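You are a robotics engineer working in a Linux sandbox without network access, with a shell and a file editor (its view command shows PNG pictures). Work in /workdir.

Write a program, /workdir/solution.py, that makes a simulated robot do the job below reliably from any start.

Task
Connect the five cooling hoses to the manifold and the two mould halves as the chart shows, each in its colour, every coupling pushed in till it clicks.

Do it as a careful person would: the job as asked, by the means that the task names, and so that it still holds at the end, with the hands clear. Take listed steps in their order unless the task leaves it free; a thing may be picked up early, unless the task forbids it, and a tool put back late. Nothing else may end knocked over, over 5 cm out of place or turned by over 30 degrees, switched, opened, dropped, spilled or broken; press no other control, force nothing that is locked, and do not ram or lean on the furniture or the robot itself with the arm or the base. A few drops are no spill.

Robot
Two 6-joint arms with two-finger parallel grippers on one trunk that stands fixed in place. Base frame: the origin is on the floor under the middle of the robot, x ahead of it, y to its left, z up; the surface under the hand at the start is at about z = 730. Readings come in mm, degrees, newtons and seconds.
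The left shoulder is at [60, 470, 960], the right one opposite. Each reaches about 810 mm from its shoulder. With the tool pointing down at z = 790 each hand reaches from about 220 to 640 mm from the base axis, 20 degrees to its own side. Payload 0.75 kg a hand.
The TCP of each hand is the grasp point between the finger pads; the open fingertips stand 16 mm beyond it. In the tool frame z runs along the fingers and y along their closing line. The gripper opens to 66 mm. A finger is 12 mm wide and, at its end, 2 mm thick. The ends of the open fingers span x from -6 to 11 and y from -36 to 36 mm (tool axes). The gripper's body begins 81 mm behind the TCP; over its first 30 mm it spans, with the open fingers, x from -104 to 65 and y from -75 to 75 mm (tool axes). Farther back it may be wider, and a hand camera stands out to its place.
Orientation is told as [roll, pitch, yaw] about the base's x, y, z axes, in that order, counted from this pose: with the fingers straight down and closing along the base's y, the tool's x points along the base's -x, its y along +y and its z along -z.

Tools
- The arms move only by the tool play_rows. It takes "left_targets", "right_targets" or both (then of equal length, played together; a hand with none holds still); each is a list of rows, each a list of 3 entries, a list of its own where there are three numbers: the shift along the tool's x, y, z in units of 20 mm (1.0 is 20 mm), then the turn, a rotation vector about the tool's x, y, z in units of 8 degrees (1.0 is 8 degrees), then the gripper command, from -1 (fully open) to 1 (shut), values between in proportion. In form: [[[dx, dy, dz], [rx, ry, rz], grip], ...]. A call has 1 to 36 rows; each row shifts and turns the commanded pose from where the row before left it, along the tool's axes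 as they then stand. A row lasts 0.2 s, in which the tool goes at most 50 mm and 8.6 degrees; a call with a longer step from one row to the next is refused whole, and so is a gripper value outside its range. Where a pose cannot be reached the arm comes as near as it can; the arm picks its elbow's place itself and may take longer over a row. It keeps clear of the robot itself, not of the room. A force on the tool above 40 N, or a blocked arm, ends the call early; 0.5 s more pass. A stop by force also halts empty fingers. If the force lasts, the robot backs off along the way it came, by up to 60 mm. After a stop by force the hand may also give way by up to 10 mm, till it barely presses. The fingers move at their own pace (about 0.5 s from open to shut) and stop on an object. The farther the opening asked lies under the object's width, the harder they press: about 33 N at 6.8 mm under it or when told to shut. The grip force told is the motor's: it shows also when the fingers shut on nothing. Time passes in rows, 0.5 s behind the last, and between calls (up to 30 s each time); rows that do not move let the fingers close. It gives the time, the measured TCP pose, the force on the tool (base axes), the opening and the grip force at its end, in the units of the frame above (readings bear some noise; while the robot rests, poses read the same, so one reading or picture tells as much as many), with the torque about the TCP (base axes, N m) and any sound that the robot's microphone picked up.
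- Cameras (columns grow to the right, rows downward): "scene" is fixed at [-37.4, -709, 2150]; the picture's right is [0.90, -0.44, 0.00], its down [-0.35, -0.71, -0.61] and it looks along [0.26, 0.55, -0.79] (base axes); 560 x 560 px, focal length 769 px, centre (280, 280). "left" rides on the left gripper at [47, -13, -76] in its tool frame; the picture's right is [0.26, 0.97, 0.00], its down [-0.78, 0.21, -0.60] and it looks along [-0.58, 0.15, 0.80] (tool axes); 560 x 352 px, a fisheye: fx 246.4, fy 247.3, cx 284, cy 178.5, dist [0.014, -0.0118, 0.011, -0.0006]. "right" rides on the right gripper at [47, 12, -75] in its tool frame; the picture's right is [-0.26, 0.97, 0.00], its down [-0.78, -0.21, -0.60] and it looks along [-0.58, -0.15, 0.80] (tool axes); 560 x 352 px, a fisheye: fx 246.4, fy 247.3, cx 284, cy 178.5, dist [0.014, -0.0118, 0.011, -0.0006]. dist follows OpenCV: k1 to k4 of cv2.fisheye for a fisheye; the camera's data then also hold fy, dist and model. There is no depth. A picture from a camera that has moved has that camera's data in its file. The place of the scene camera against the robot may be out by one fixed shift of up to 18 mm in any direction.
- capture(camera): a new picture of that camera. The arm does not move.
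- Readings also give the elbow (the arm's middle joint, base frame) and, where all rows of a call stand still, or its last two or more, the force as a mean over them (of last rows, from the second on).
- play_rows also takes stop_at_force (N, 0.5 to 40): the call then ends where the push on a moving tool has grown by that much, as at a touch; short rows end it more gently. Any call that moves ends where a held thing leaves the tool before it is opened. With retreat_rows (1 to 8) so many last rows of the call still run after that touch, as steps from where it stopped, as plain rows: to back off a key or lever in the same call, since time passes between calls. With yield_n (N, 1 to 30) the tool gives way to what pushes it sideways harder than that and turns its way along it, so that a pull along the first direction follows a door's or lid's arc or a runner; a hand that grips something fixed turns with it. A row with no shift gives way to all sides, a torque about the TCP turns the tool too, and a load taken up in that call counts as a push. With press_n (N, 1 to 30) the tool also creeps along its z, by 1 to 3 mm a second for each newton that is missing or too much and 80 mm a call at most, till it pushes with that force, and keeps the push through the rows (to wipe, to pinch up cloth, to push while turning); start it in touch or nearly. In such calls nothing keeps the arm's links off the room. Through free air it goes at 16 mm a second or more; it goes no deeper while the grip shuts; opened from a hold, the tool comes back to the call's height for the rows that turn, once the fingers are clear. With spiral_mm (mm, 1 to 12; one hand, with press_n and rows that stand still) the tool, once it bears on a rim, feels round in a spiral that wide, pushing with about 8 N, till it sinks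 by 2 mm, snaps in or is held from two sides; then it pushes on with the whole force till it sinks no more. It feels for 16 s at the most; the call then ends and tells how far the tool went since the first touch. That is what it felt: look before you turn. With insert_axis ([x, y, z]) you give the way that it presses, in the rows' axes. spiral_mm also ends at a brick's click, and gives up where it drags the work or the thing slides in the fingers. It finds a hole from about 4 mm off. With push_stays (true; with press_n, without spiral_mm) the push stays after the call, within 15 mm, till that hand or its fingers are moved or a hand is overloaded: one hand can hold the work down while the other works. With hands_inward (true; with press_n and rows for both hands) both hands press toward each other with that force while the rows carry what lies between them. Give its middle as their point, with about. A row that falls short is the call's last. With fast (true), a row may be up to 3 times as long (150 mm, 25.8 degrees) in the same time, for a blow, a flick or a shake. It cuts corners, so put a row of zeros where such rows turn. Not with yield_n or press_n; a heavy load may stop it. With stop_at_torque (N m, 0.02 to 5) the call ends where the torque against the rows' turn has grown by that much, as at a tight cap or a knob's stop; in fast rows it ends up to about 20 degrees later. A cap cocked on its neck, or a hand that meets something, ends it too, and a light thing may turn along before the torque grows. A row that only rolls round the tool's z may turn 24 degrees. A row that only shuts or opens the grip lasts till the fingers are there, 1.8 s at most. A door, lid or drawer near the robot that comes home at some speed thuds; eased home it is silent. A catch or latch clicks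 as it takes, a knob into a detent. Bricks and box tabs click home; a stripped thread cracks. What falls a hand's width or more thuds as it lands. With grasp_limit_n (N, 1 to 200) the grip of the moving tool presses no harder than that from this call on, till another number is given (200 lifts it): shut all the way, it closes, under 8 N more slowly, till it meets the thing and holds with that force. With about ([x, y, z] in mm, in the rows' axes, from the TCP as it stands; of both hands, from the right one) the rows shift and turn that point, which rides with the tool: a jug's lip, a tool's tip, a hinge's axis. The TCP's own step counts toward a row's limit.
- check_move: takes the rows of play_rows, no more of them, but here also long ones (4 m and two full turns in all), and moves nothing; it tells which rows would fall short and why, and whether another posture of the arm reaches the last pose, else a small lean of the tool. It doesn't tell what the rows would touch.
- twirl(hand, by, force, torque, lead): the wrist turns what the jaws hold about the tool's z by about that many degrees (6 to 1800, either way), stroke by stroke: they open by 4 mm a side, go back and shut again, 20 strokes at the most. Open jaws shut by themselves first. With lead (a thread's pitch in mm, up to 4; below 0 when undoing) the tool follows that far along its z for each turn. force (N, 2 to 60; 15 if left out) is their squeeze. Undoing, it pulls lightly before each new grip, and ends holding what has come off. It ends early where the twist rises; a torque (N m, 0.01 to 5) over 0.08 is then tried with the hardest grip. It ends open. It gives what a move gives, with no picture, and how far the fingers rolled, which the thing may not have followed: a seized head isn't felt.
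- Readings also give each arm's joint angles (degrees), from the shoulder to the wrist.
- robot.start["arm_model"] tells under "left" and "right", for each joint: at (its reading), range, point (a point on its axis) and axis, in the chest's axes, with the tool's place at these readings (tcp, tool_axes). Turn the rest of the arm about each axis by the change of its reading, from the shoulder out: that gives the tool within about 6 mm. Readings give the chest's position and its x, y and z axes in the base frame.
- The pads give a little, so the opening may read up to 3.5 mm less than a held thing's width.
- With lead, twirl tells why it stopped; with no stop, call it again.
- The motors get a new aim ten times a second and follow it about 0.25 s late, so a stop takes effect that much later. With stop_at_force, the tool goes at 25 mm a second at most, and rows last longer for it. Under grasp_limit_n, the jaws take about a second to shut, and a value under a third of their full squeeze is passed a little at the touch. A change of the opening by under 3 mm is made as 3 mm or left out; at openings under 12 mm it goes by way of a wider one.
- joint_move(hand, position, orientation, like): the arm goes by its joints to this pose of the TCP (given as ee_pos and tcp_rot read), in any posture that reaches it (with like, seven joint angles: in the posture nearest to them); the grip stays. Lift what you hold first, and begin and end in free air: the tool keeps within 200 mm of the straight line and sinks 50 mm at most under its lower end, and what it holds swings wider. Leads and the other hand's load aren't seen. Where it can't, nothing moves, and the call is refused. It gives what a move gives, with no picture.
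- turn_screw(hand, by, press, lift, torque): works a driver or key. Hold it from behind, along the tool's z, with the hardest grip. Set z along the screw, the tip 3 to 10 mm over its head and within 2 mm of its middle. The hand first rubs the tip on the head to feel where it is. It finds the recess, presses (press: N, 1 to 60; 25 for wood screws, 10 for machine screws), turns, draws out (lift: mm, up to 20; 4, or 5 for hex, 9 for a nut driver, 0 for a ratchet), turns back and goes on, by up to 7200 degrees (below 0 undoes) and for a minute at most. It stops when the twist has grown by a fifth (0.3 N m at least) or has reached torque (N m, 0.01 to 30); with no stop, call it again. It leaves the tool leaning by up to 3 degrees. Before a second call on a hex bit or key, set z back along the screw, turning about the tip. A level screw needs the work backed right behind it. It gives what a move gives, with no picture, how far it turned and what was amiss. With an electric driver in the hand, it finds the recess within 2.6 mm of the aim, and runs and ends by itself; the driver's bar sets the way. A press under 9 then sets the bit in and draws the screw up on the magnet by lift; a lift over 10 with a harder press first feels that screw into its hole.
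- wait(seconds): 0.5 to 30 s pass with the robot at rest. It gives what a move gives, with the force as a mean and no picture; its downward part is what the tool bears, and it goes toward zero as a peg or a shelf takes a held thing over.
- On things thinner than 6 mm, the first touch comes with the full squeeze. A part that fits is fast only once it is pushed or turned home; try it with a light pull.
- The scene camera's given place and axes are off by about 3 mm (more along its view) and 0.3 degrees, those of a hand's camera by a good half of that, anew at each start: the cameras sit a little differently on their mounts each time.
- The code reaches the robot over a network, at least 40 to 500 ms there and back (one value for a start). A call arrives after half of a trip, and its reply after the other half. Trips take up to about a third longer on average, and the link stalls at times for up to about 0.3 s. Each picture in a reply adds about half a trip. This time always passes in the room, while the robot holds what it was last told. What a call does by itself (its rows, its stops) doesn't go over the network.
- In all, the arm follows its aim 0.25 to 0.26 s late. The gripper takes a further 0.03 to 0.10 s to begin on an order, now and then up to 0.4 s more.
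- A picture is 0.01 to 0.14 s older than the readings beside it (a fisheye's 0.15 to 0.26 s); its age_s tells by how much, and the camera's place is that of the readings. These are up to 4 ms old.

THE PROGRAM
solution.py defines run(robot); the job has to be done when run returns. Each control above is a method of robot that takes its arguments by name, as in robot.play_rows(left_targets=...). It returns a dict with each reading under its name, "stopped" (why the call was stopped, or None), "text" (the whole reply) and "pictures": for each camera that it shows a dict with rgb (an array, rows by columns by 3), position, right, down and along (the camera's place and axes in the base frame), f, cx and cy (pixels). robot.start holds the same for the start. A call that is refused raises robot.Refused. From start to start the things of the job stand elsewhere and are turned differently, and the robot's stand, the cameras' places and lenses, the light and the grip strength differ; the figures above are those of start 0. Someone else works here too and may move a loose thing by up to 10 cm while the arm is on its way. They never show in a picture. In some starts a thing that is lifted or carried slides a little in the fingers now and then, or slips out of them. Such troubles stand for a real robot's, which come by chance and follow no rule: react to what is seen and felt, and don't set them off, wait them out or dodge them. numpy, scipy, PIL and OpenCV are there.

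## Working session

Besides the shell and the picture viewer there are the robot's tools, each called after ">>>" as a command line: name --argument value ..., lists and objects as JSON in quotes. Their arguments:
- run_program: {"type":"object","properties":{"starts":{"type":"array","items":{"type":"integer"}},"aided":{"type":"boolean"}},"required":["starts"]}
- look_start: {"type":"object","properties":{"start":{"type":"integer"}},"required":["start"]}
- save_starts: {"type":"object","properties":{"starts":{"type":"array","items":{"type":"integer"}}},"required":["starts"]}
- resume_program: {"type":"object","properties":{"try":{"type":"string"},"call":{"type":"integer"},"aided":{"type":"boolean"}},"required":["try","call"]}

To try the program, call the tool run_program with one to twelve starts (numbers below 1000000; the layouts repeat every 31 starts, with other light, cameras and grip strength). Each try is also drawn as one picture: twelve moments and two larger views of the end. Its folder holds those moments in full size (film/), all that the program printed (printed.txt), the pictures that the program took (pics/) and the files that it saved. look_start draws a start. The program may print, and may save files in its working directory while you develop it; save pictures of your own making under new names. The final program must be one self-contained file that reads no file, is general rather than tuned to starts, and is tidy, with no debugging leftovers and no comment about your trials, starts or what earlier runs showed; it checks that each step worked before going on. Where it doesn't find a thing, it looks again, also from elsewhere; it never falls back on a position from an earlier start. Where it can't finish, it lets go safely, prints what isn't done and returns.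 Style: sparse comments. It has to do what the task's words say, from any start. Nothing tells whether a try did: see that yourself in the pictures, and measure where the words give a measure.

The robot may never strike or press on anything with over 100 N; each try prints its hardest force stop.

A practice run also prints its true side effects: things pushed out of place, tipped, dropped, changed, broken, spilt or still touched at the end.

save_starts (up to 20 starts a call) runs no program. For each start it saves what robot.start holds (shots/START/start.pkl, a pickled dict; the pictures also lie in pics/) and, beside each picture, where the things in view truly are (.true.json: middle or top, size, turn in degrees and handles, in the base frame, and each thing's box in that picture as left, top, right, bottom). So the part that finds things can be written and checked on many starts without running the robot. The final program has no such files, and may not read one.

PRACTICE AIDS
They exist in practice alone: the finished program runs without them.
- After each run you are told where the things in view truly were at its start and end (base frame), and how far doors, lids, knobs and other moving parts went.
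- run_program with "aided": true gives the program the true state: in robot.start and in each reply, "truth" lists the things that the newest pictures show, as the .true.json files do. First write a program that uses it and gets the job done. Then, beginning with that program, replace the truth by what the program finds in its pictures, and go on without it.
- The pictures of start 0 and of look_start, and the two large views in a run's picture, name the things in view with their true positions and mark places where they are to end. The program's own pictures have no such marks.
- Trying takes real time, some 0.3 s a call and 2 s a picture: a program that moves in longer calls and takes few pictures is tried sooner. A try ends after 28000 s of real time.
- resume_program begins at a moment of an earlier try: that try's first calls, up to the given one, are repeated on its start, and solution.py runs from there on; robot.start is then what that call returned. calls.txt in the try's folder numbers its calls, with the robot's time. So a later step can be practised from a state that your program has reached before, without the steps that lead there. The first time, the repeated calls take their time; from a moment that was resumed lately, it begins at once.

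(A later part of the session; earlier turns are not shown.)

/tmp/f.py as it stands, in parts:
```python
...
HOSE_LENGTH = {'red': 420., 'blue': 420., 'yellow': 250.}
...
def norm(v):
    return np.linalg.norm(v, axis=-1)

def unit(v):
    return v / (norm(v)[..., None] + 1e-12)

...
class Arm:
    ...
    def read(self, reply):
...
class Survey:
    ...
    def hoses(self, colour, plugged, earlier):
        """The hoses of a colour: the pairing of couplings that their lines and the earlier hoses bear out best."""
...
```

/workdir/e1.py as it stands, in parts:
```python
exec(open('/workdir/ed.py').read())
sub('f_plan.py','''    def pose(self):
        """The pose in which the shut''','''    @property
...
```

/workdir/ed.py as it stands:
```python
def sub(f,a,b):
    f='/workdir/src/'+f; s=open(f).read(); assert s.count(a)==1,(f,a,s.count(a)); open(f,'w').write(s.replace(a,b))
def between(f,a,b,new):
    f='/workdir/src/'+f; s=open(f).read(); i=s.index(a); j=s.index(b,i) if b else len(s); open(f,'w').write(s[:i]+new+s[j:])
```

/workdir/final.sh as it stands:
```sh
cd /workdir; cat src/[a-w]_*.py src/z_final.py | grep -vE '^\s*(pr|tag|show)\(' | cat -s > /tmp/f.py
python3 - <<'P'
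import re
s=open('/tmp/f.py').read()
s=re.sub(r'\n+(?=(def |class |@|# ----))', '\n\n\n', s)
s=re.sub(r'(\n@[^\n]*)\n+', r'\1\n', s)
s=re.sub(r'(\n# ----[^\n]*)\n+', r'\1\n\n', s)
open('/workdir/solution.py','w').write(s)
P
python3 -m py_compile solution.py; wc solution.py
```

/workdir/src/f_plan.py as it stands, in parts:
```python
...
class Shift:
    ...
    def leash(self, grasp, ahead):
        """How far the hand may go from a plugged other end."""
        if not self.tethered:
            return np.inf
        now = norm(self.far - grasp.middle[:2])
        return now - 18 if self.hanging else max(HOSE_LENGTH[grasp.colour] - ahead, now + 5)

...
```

View /workdir/v/a.png

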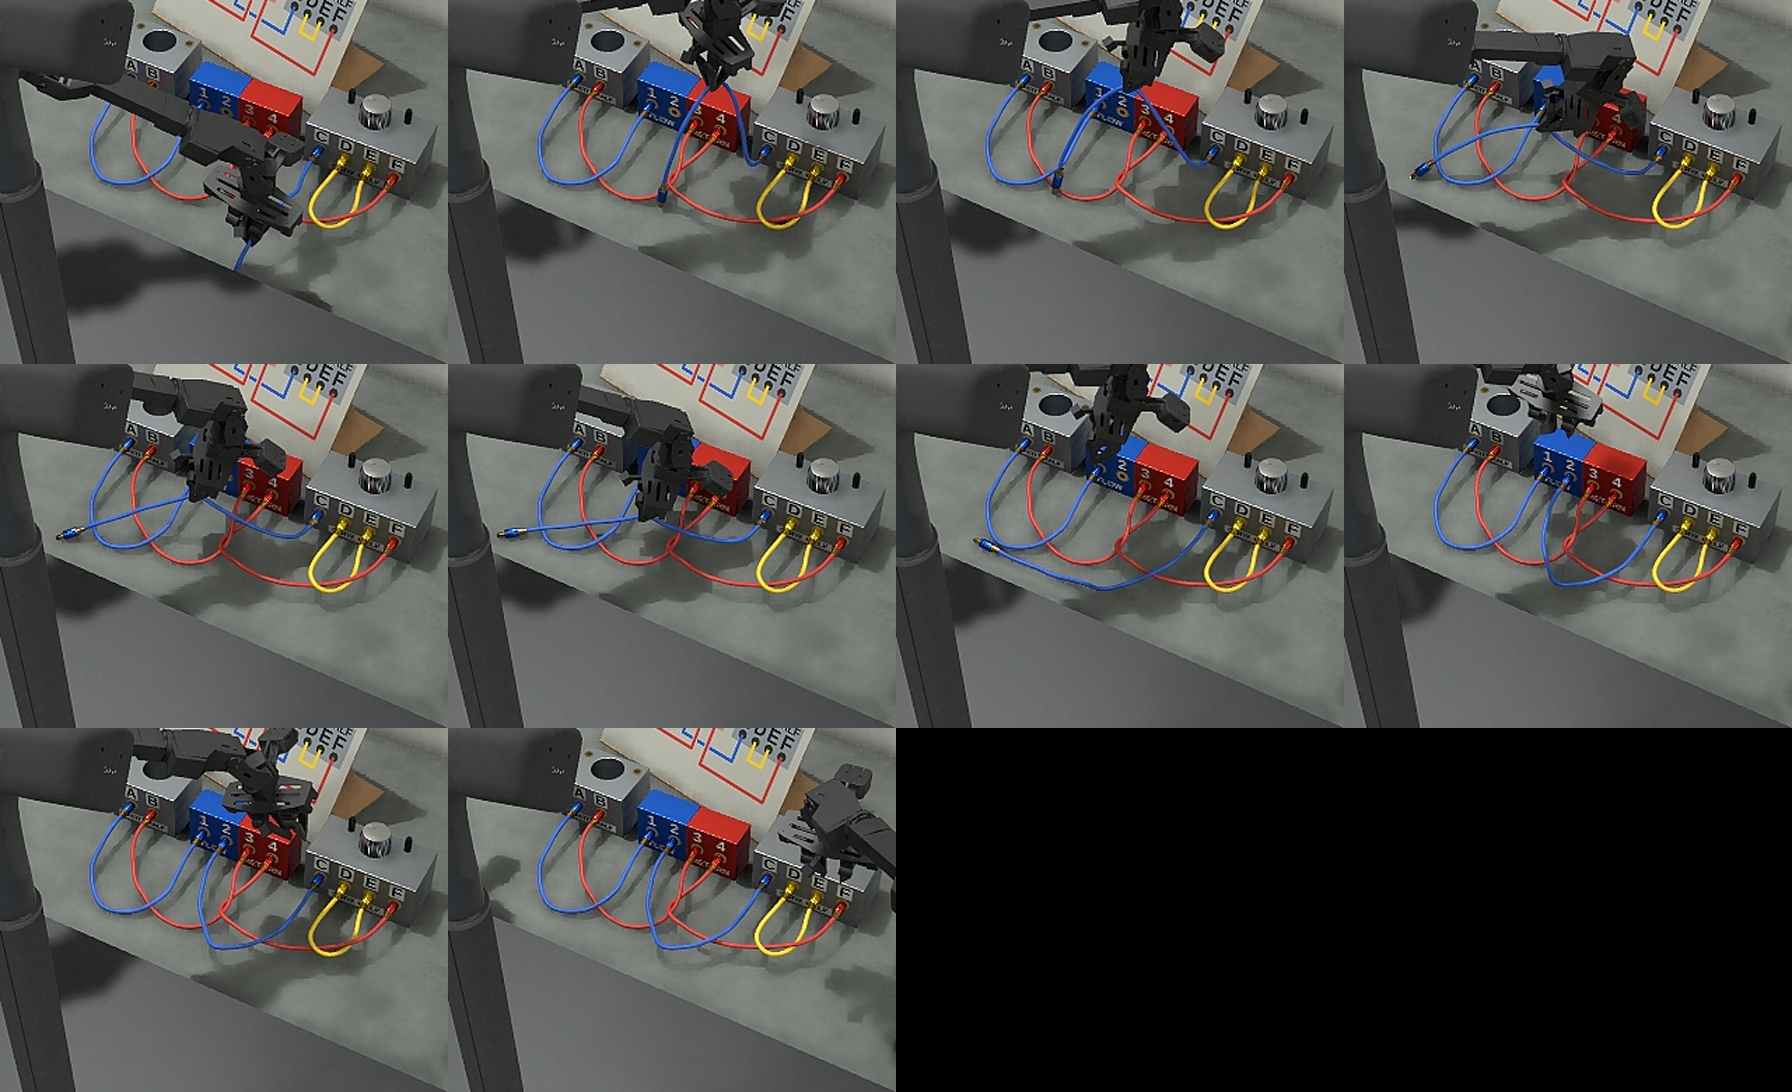

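```bash
cd /workdir; python3 - <<'P'
exec(open('/workdir/ed.py').read())
sub('f_plan.py',"""        \"\"\"The pose so high that the drooping end clears the other hoses, and tipped up, within reach, if it hangs over the edge.\"\"\"""","""        \"\"\"The pose so high that the drooping end clears the other hoses. A hanging end is tipped up as far as reach allows.\"\"\"""")
sub('f_plan.py',"""        \"\"\"Poses that lift the end and draw it back from under other hoses, or out from behind the sockets' face.\"\"\"""","""        \"\"\"Poses that lift the end and draw it from under other hoses, from over the edge or from behind the sockets' face.\"\"\"""")
P
sed -n '/^class Shift/,$p' src/f_plan.py; sh final.sh; python3 lint.py; ls runs/*/log.pkl | tail -30; cat t28.py | head -20
```

```text
class Shift:
    """Plans how to lay an end of a hose where it lies clear and can be plugged from."""

    def __init__(self, arms, hoses, legs, move, failures):
        self.arms, self.hoses, self.legs, self.failures = arms, hoses, legs, failures
        self.hose, self.socket, self.snagged = move.hose, move.socket, move.snags > 1
        self.line, self.end = move.hose.line_from(move.which), move.hose.end(move.which)
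        self.far, self.tethered, self.hanging = self.line[-1, :2], bool(move.hose.sockets()), overhangs(self.line)

    def grasps(self, survey):
        """Grasps on the coupling or on the hose behind it, each with the way and the distance to the coupling."""
        line, colour = self.line, self.hose.colour
        outermost = line[:, 0] if self.end else np.minimum.accumulate(line[::-1, 0])[::-1]
        seen = (survey.at(COLOURS.index(colour), line.copy()) > .6) & (outermost > TABLE_EDGE)
        places = [(self.end.at(-4), self.end.axis, 4, self.end)] if self.end else []
        places += [(line[n], unit(line[n - 2] - line[n + 2]), HALF_COUPLING + n * Survey.STRIDE, None)
                   for n in range(2, len(line) - 8 - 4 * self.tethered, 2) if seen[n - 1:n + 2].all()][:11]
        options, pitches, rolls = [], (0, 20, -15) if self.hanging else (0, 20), (0, 13, -13, 26, -26)
        for (middle, toward, ahead, coupling), way in product(places, (1, -1)):
            balls = hose_balls(self.hoses, self.hose, middle)
            snags = snag_cost(line[int(ahead / Survey.STRIDE):], self.far, self.socket, self.legs)
            grasps = list(rated_grasps(self.arms, colour, middle, way * toward, coupling, balls, pitches, rolls, self.failures))
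            for grasp in sorted(grasps, key=lambda grasp: grasp.cost)[:4]:
                options.append((grasp.cost + ahead / (10 if self.hanging else 25) + 2 * snags, grasp.turned_near(0), toward, ahead))
        return [option[1:] for option in sorted(options, key=lambda option: option[0])]

    def leash(self, grasp, ahead):
        """How far the hand may go from a plugged other end."""
        if not self.tethered:
            return np.inf
        now = norm(self.far - grasp.middle[:2])
        return now - 18 if self.hanging else max(HOSE_LENGTH[grasp.colour] - ahead, now + 5)

    def places(self, grasp, toward, ahead, drawn):
        """Where the grasped point may go and by how much it turns, the best first."""
        options = np.mgrid[-240:-50:15, -640:140:15, -120:121:15].reshape(3, -1).T.astype(float)
        points, turns = options[:, :2], options[:, 2]
        axes = heading(yaw_of(toward) + turns)[:, :2]
        centres = points + ahead * axes
        now, far = grasp.middle[:2], self.far
        chords = norm(far - points)
        bend_now, bends = wrap(yaw_of(toward) - yaw_of(now - far)), wrap(yaw_of(axes) - yaw_of(points - far))
        others = cKDTree(hose_balls([hose for hose in self.hoses if hose is not self.hose])[:, :2])
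        room = np.min([others.query(centres + along * axes)[0] for along in (-20, 0, 20)], 0)
        forward = np.maximum(((points - drawn[:2]) * axes).sum(1), 0)
        costs = (norm(points - drawn[:2]) / 70 + np.abs(turns) / 40 + forward * max(ahead - 100, 0) / 3000
                 + np.abs(centres[:, 1] - SOCKETS[self.socket][1]) / 300 + 3 * ramp(np.minimum(points, centres)[:, 0], -170, -230)
                 + ((bends - bends.clip(*sorted((0, bend_now)))) / 25) ** 2
                 + 9 * ramp(room, 30 + ahead / 8, 6) ** 2 + 2 * ramp(others.query(points)[0], 22, 6)
                 + np.maximum(box_distance(centres, *LAY_DOWN), 0) + 99 * (chords > self.leash(grasp, ahead)))
        for place in [now + ahead * toward[:2]] + [old.middle[:2] for old in self.failures]:
            costs += 5 * ramp(norm(centres - place), 45, 20)
        if self.tethered:
            # A plugged hose that is laid down slack springs straight, out over the table's edge.
            aside = (centres[:, 1] - far[1]) * np.sign(SOCKETS[self.socket][1] - far[1])
            slack = np.maximum(.82 * HOSE_LENGTH[grasp.colour] - np.abs(aside), 0)
            squeezed = np.maximum(.75 * (HOSE_LENGTH[grasp.colour] - ahead) - chords, 0)
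            costs += (slack / 30) ** 2 + 7 * (aside < 0) + (squeezed / 20) ** 2
        else:
            pushed = np.maximum(norm(far - now) - chords, 0)
            slid = far + pushed[:, None] * unit(far - self.line[-4, :2])
            costs += (pushed / 50) ** 2 + np.maximum(box_distance(slid, *TABLE_TOP) - max(box_distance(far, *TABLE_TOP), 0), 0) / 4
        return options[np.argsort(costs)[:min(250, np.sum(costs < 30))]]

    def can_plug(self, end):
        def can(arm, turn):
            grasp = Grasp(arm, end.colour, end.centre, heading(yaw_of(end.axis) + turn), 26, 0, 16, end).turned_near(0)
            return arm.spare_reach(grasp.pose()) > 30 and feasible(arm, grasp.way_in() + way_to_socket(grasp, self.socket), 16)
        return any(can(arm, -15) and can(arm, 15) for arm in self.arms)

    def aloft(self, pose, grasp, toward, ahead, extra=0):
        """The pose so high that the drooping end clears the other hoses. A hanging end is tipped up as far as reach allows."""
        rise = np.sqrt(max(self.leash(grasp, ahead) ** 2 - norm(pose[:2] - self.far) ** 2, 0))
        height = min(45 + .75 * ahead + extra, TRAVEL_HEIGHT + 60 * self.hanging, SOCKET_HEIGHT + rise)
        tilt = self.hanging * min(ahead / 6, 35) * np.sign(grasp.axis @ toward)
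        for share, lower_by in ((1, 0), (.6, 0), (.3, 0), (0, 0), (-.3, 0), (-.5, 0), (-.5, 30 * self.hanging)):
            raised = np.r_[pose[:2], max(height - lower_by, CARRY_HEIGHT), pose[3], pose[4] + share * tilt, pose[5]]
            if grasp.arm.spare_reach(raised) > 20:
                break
        return raised

    def way_back(self, grasp, toward, ahead):
        """Poses that lift the end and draw it from under other hoses, from over the edge or from behind the sockets' face."""
        lifted, drawn = grasp.way_out()
        drawn = moved(drawn, -heading(yaw_of(toward)) * min(ahead + 10, 75) * (grasp.coupling is None))
        if self.hanging and self.tethered:
            lifted[:2] += max(norm(self.far - lifted[:2]) + 1 - self.leash(grasp, ahead), 0) * unit(self.far - lifted[:2])
            side = np.sign(SOCKETS[self.socket][1] - self.far[1])
            drawn[:2], drawn[3] = (-75, self.far[1] + 70 * side), drawn[3] - 25 * side
        if self.line[0, 0] > 0:
            drawn[:2] = min(max(-ahead - 35, -180), drawn[0]), self.line[self.line[:, 0] > 0][-1, 1]
            drawn[3] += wrap(yaw_of(drawn[:2] - self.far) - yaw_of(lifted[:2] - self.far))
        drawn[:2] = drawn[:2].clip(np.add(TABLE_TOP[0], 15), np.subtract(TABLE_TOP[1], (70, 15)))
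        drawn = self.aloft(drawn, grasp, toward, ahead, 60 * self.snagged)
        return [lifted, at_height(drawn, max(lifted[2], drawn[2]))]

    def plan(self, survey):
        """A grasp and the poses to follow with it, or None."""
        def possible(grasp, ahead, way):
            return (all(norm(pose[:2] - self.far) <= self.leash(grasp, ahead) for pose in way)
                    and feasible(grasp.arm, grasp.way_in(), grasp.opening) and feasible(grasp.arm, grasp.way_in() + way, 16))

        options = ((grasp, toward, ahead, self.way_back(grasp, toward, ahead)) for grasp, toward, ahead in self.grasps(survey))
        second_best = None
        for grasp, toward, ahead, (lifted, drawn) in islice((o for o in options if possible(o[0], *o[2:])), 6):
            for place in self.places(grasp, toward, ahead, drawn):
                axis = heading(yaw_of(toward) + place[2])
                useful = self.can_plug(Coupling(grasp.colour, np.r_[place[:2], SLEEVE_RADIUS] + ahead * axis, axis))
                down = np.r_[place[:2], 30, lifted[3] + place[2], grasp.pitch, 0]
                over = [np.r_[(drawn[:2] + down[:2]) / 2, down[2:]], down] if self.hanging else [down]
                way = [lifted, drawn, *(self.aloft(pose, grasp, toward, ahead) for pose in over), at_height(down, CARRY_HEIGHT), down]
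                if (useful or not second_best) and possible(grasp, ahead, way):
                    second_best = grasp, way
                    if useful:
                        return grasp, way
        return second_best
 1811 11043 89105 solution.py
unused arg _in_sight seen
unused arg _colours covers
runs/035_start51/log.pkl
runs/035_start56/log.pkl
runs/035_start57/log.pkl
runs/035_start58/log.pkl
runs/035_start61/log.pkl
runs/035_start79/log.pkl
runs/036_start63/log.pkl
runs/036_start64/log.pkl
runs/036_start65/log.pkl
runs/036_start66/log.pkl
runs/036_start71/log.pkl
runs/036_start73/log.pkl
runs/036_start74/log.pkl
runs/036_start75/log.pkl
runs/036_start76/log.pkl
runs/036_start77/log.pkl
runs/037_start105/log.pkl
runs/037_start110/log.pkl
runs/039_start105/log.pkl
runs/040_start105/log.pkl
runs/041_start105/log.pkl
runs/042_start105/log.pkl
runs/043_start105/log.pkl
runs/044_start118/log.pkl
runs/044_start119/log.pkl
runs/046_start119/log.pkl
runs/047_start119/log.pkl
runs/048_start118/log.pkl
runs/049_start118/log.pkl
runs/050_start118/log.pkl
exec(open('dev.py').read())
def pr(*a): pass
def tag(n): return ''
new=Hose.upset_by
def old(self,other):
    gaps, nearest = cKDTree(other.fine_line()[:, :2]).query(self.fine_line()[:, :2])
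    crossing = np.abs(np.arange(len(gaps)) - gaps.argmin()) < 8
    return 3*(gaps.min() < 6 and np.mean(self.fine_line()[crossing, 2] - other.fine_line()[nearest[crossing], 2]) > 0)
def decide(job):
    order=Order(job.hoses); moves=list(order.moves(order.unfinished,order.legs))
    pressing=([m for m in moves if m.hose.sockets()],[m for m in moves if m.hose.line[:,0].max()>5],[m for m in moves if m.hose.line[:,0].min()<TABLE_EDGE+18])
    for g in (*pressing,moves):
        o=sorted(job.options(g),key=lambda o:o[0])
        if o:
            c,m,gr=o[0]; return (m.hose.colour,tuple(np.int32(m.hose.line_from(m.which)[0,:2]).tolist()),m.socket,gr and gr.arm.side),round(c,1),order
    return None,0,order
ims=[];names=[];n=0
for f in sorted(glob.glob('/tmp/ord/*.pkl')):
  for d in pickle.load(open(f,'rb')):
    class R: start=d['start']
```

```bash
cd /workdir; python3 - <<'P'
exec(open('/workdir/ed.py').read())
sub('f_plan.py',"""        if not self.tethered:
            return np.inf
        now = norm(self.far - grasp.middle[:2])
        return now - 18 if self.hanging else max(HOSE_LENGTH[grasp.colour] - ahead, now + 5)
""","""        length = max(HOSE_LENGTH[grasp.colour] - ahead, norm(self.far - grasp.middle[:2]) + 5)
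        return length - 23 * self.hanging if self.tethered else np.inf
""")
sub('f_plan.py',"""        if self.hanging and self.tethered:
            lifted[:2] += max(norm(self.far - lifted[:2]) + 1 - self.leash(grasp, ahead), 0) * unit(self.far - lifted[:2])
            side =""","""        if self.hanging:
            lifted[:2] += max(norm(self.far - lifted[:2]) + 1 - self.leash(grasp, ahead), 0) * unit(self.far - lifted[:2])
        if self.hanging and self.tethered and ahead > 190:
            # So long an end comes up only if the hand goes in close to the socket.
            side =""")
P
(timeout 100 python3 t4.py 044_start118:10 044_start118:13 > /tmp/o1 2>&1 &
timeout 100 python3 t4.py 049_start118:2 049_start118:3 049_start118:4 049_start118:5 > /tmp/o2 2>&1 &
wait); grep -hE '^(==|SHIFT|PLUG|None|Trace|\w+Error)' /tmp/o1 /tmp/o2 | cut -c1-250
grep -lE 'SHIFT' runs/0{35,36,37,39,40,41,42,43}_*/out.txt | while read f; do awk -v f=$f '/ survey /{k=$3} /(red|blue|yellow) (True|False)/{ if (match($0,/\[-(2[6-9][0-9]|[34][0-9][0-9])\.[0-9]* /)) print f, k }' $f; done | sort -u | head -30; sh final.sh; python3 lint.py
```

```text
== 044_start118:10
SHIFT blue 2 left False [-250.2 -366.3    7.8   -7.     6.2  -13. ] 22.0 by [ -75.  -298.   213.   -32.     2.5    0. ] [-105.  -251.5  188.   -67.   -15.     0. ] [-135.  -205.    92.1  -67.   -36.     0. ] to [-135. -205.   30.  -67.] 
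== 044_start118:13
SHIFT blue 2 left False [-232.4 -363.8   15.6   -1.3    7.     0. ] 22.0 by [ -75.  -298.   205.6  -26.3    2.5    0. ] [ -90.  -251.5  170.2  -61.3  -15.     0. ] [-105.  -205.    85.   -61.3  -36.     0. ] to [-105.  -205.    30.   -61.3] 
== 049_start118:2
SHIFT blue 2 left False [-245.  -316.5   15.7  -20.5    9.2  -13. ] 22.0 by [ -75.  -298.   213.   -45.5    2.5    0. ] [ -97.5 -244.   186.5  -65.5  -15.     0. ] [-120.  -190.    85.   -65.5  -36.     0. ] to [-120.  -190.    30.   -65.5] 
== 049_start118:3
SHIFT blue 2 left False [-244.2 -316.6   16.    -5.8    9.2    0. ] 22.0 by [ -75.  -298.   213.   -30.8    2.5    0. ] [ -90.  -244.   188.8  -65.8  -15.     0. ] [-105.  -190.    93.2  -65.8  -36.     0. ] to [-105.  -190.    30.   -65.8] 
== 049_start118:4
SHIFT blue 2 left False [-225.  -310.2   32.2  -20.7    7.     0. ] 22.0 by [ -75.  -298.   206.9  -45.7    2.5    0. ] [ -90.  -251.5  171.8  -65.7  -15.     0. ] [-105.  -205.    85.   -65.7  -36.     0. ] to [-105.  -205.    30.   -65.7] 
== 049_start118:5
SHIFT blue 2 left False [-227.9 -322.9   28.4  -15.     9.     0. ] 22.0 by [ -75.  -298.   206.4  -40.     2.5    0. ] [ -90.  -251.5  171.1  -75.   -15.     0. ] [-105. -205.   85.  -75.  -36.    0.] to [-105. -205.   30.  -75.] 
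 1811 11063 89199 solution.py
unused arg _in_sight seen
unused arg _colours covers
grep: runs/037_*/out.txt: No such file or directory
```

```bash
cd /workdir; grep -nE '\bpr\(|\btag\(|truth|pickle|open\(|traceback|show\(' solution.py; diff old/final_1220.py solution.py | grep -c '^[<>]'; cp solution.py old/final_1510.py; cp -r src old/src_1510; python3 -c "import solution; print(solution.run)"
```

```text
53
<function run at 0x7fe589a36980>
```

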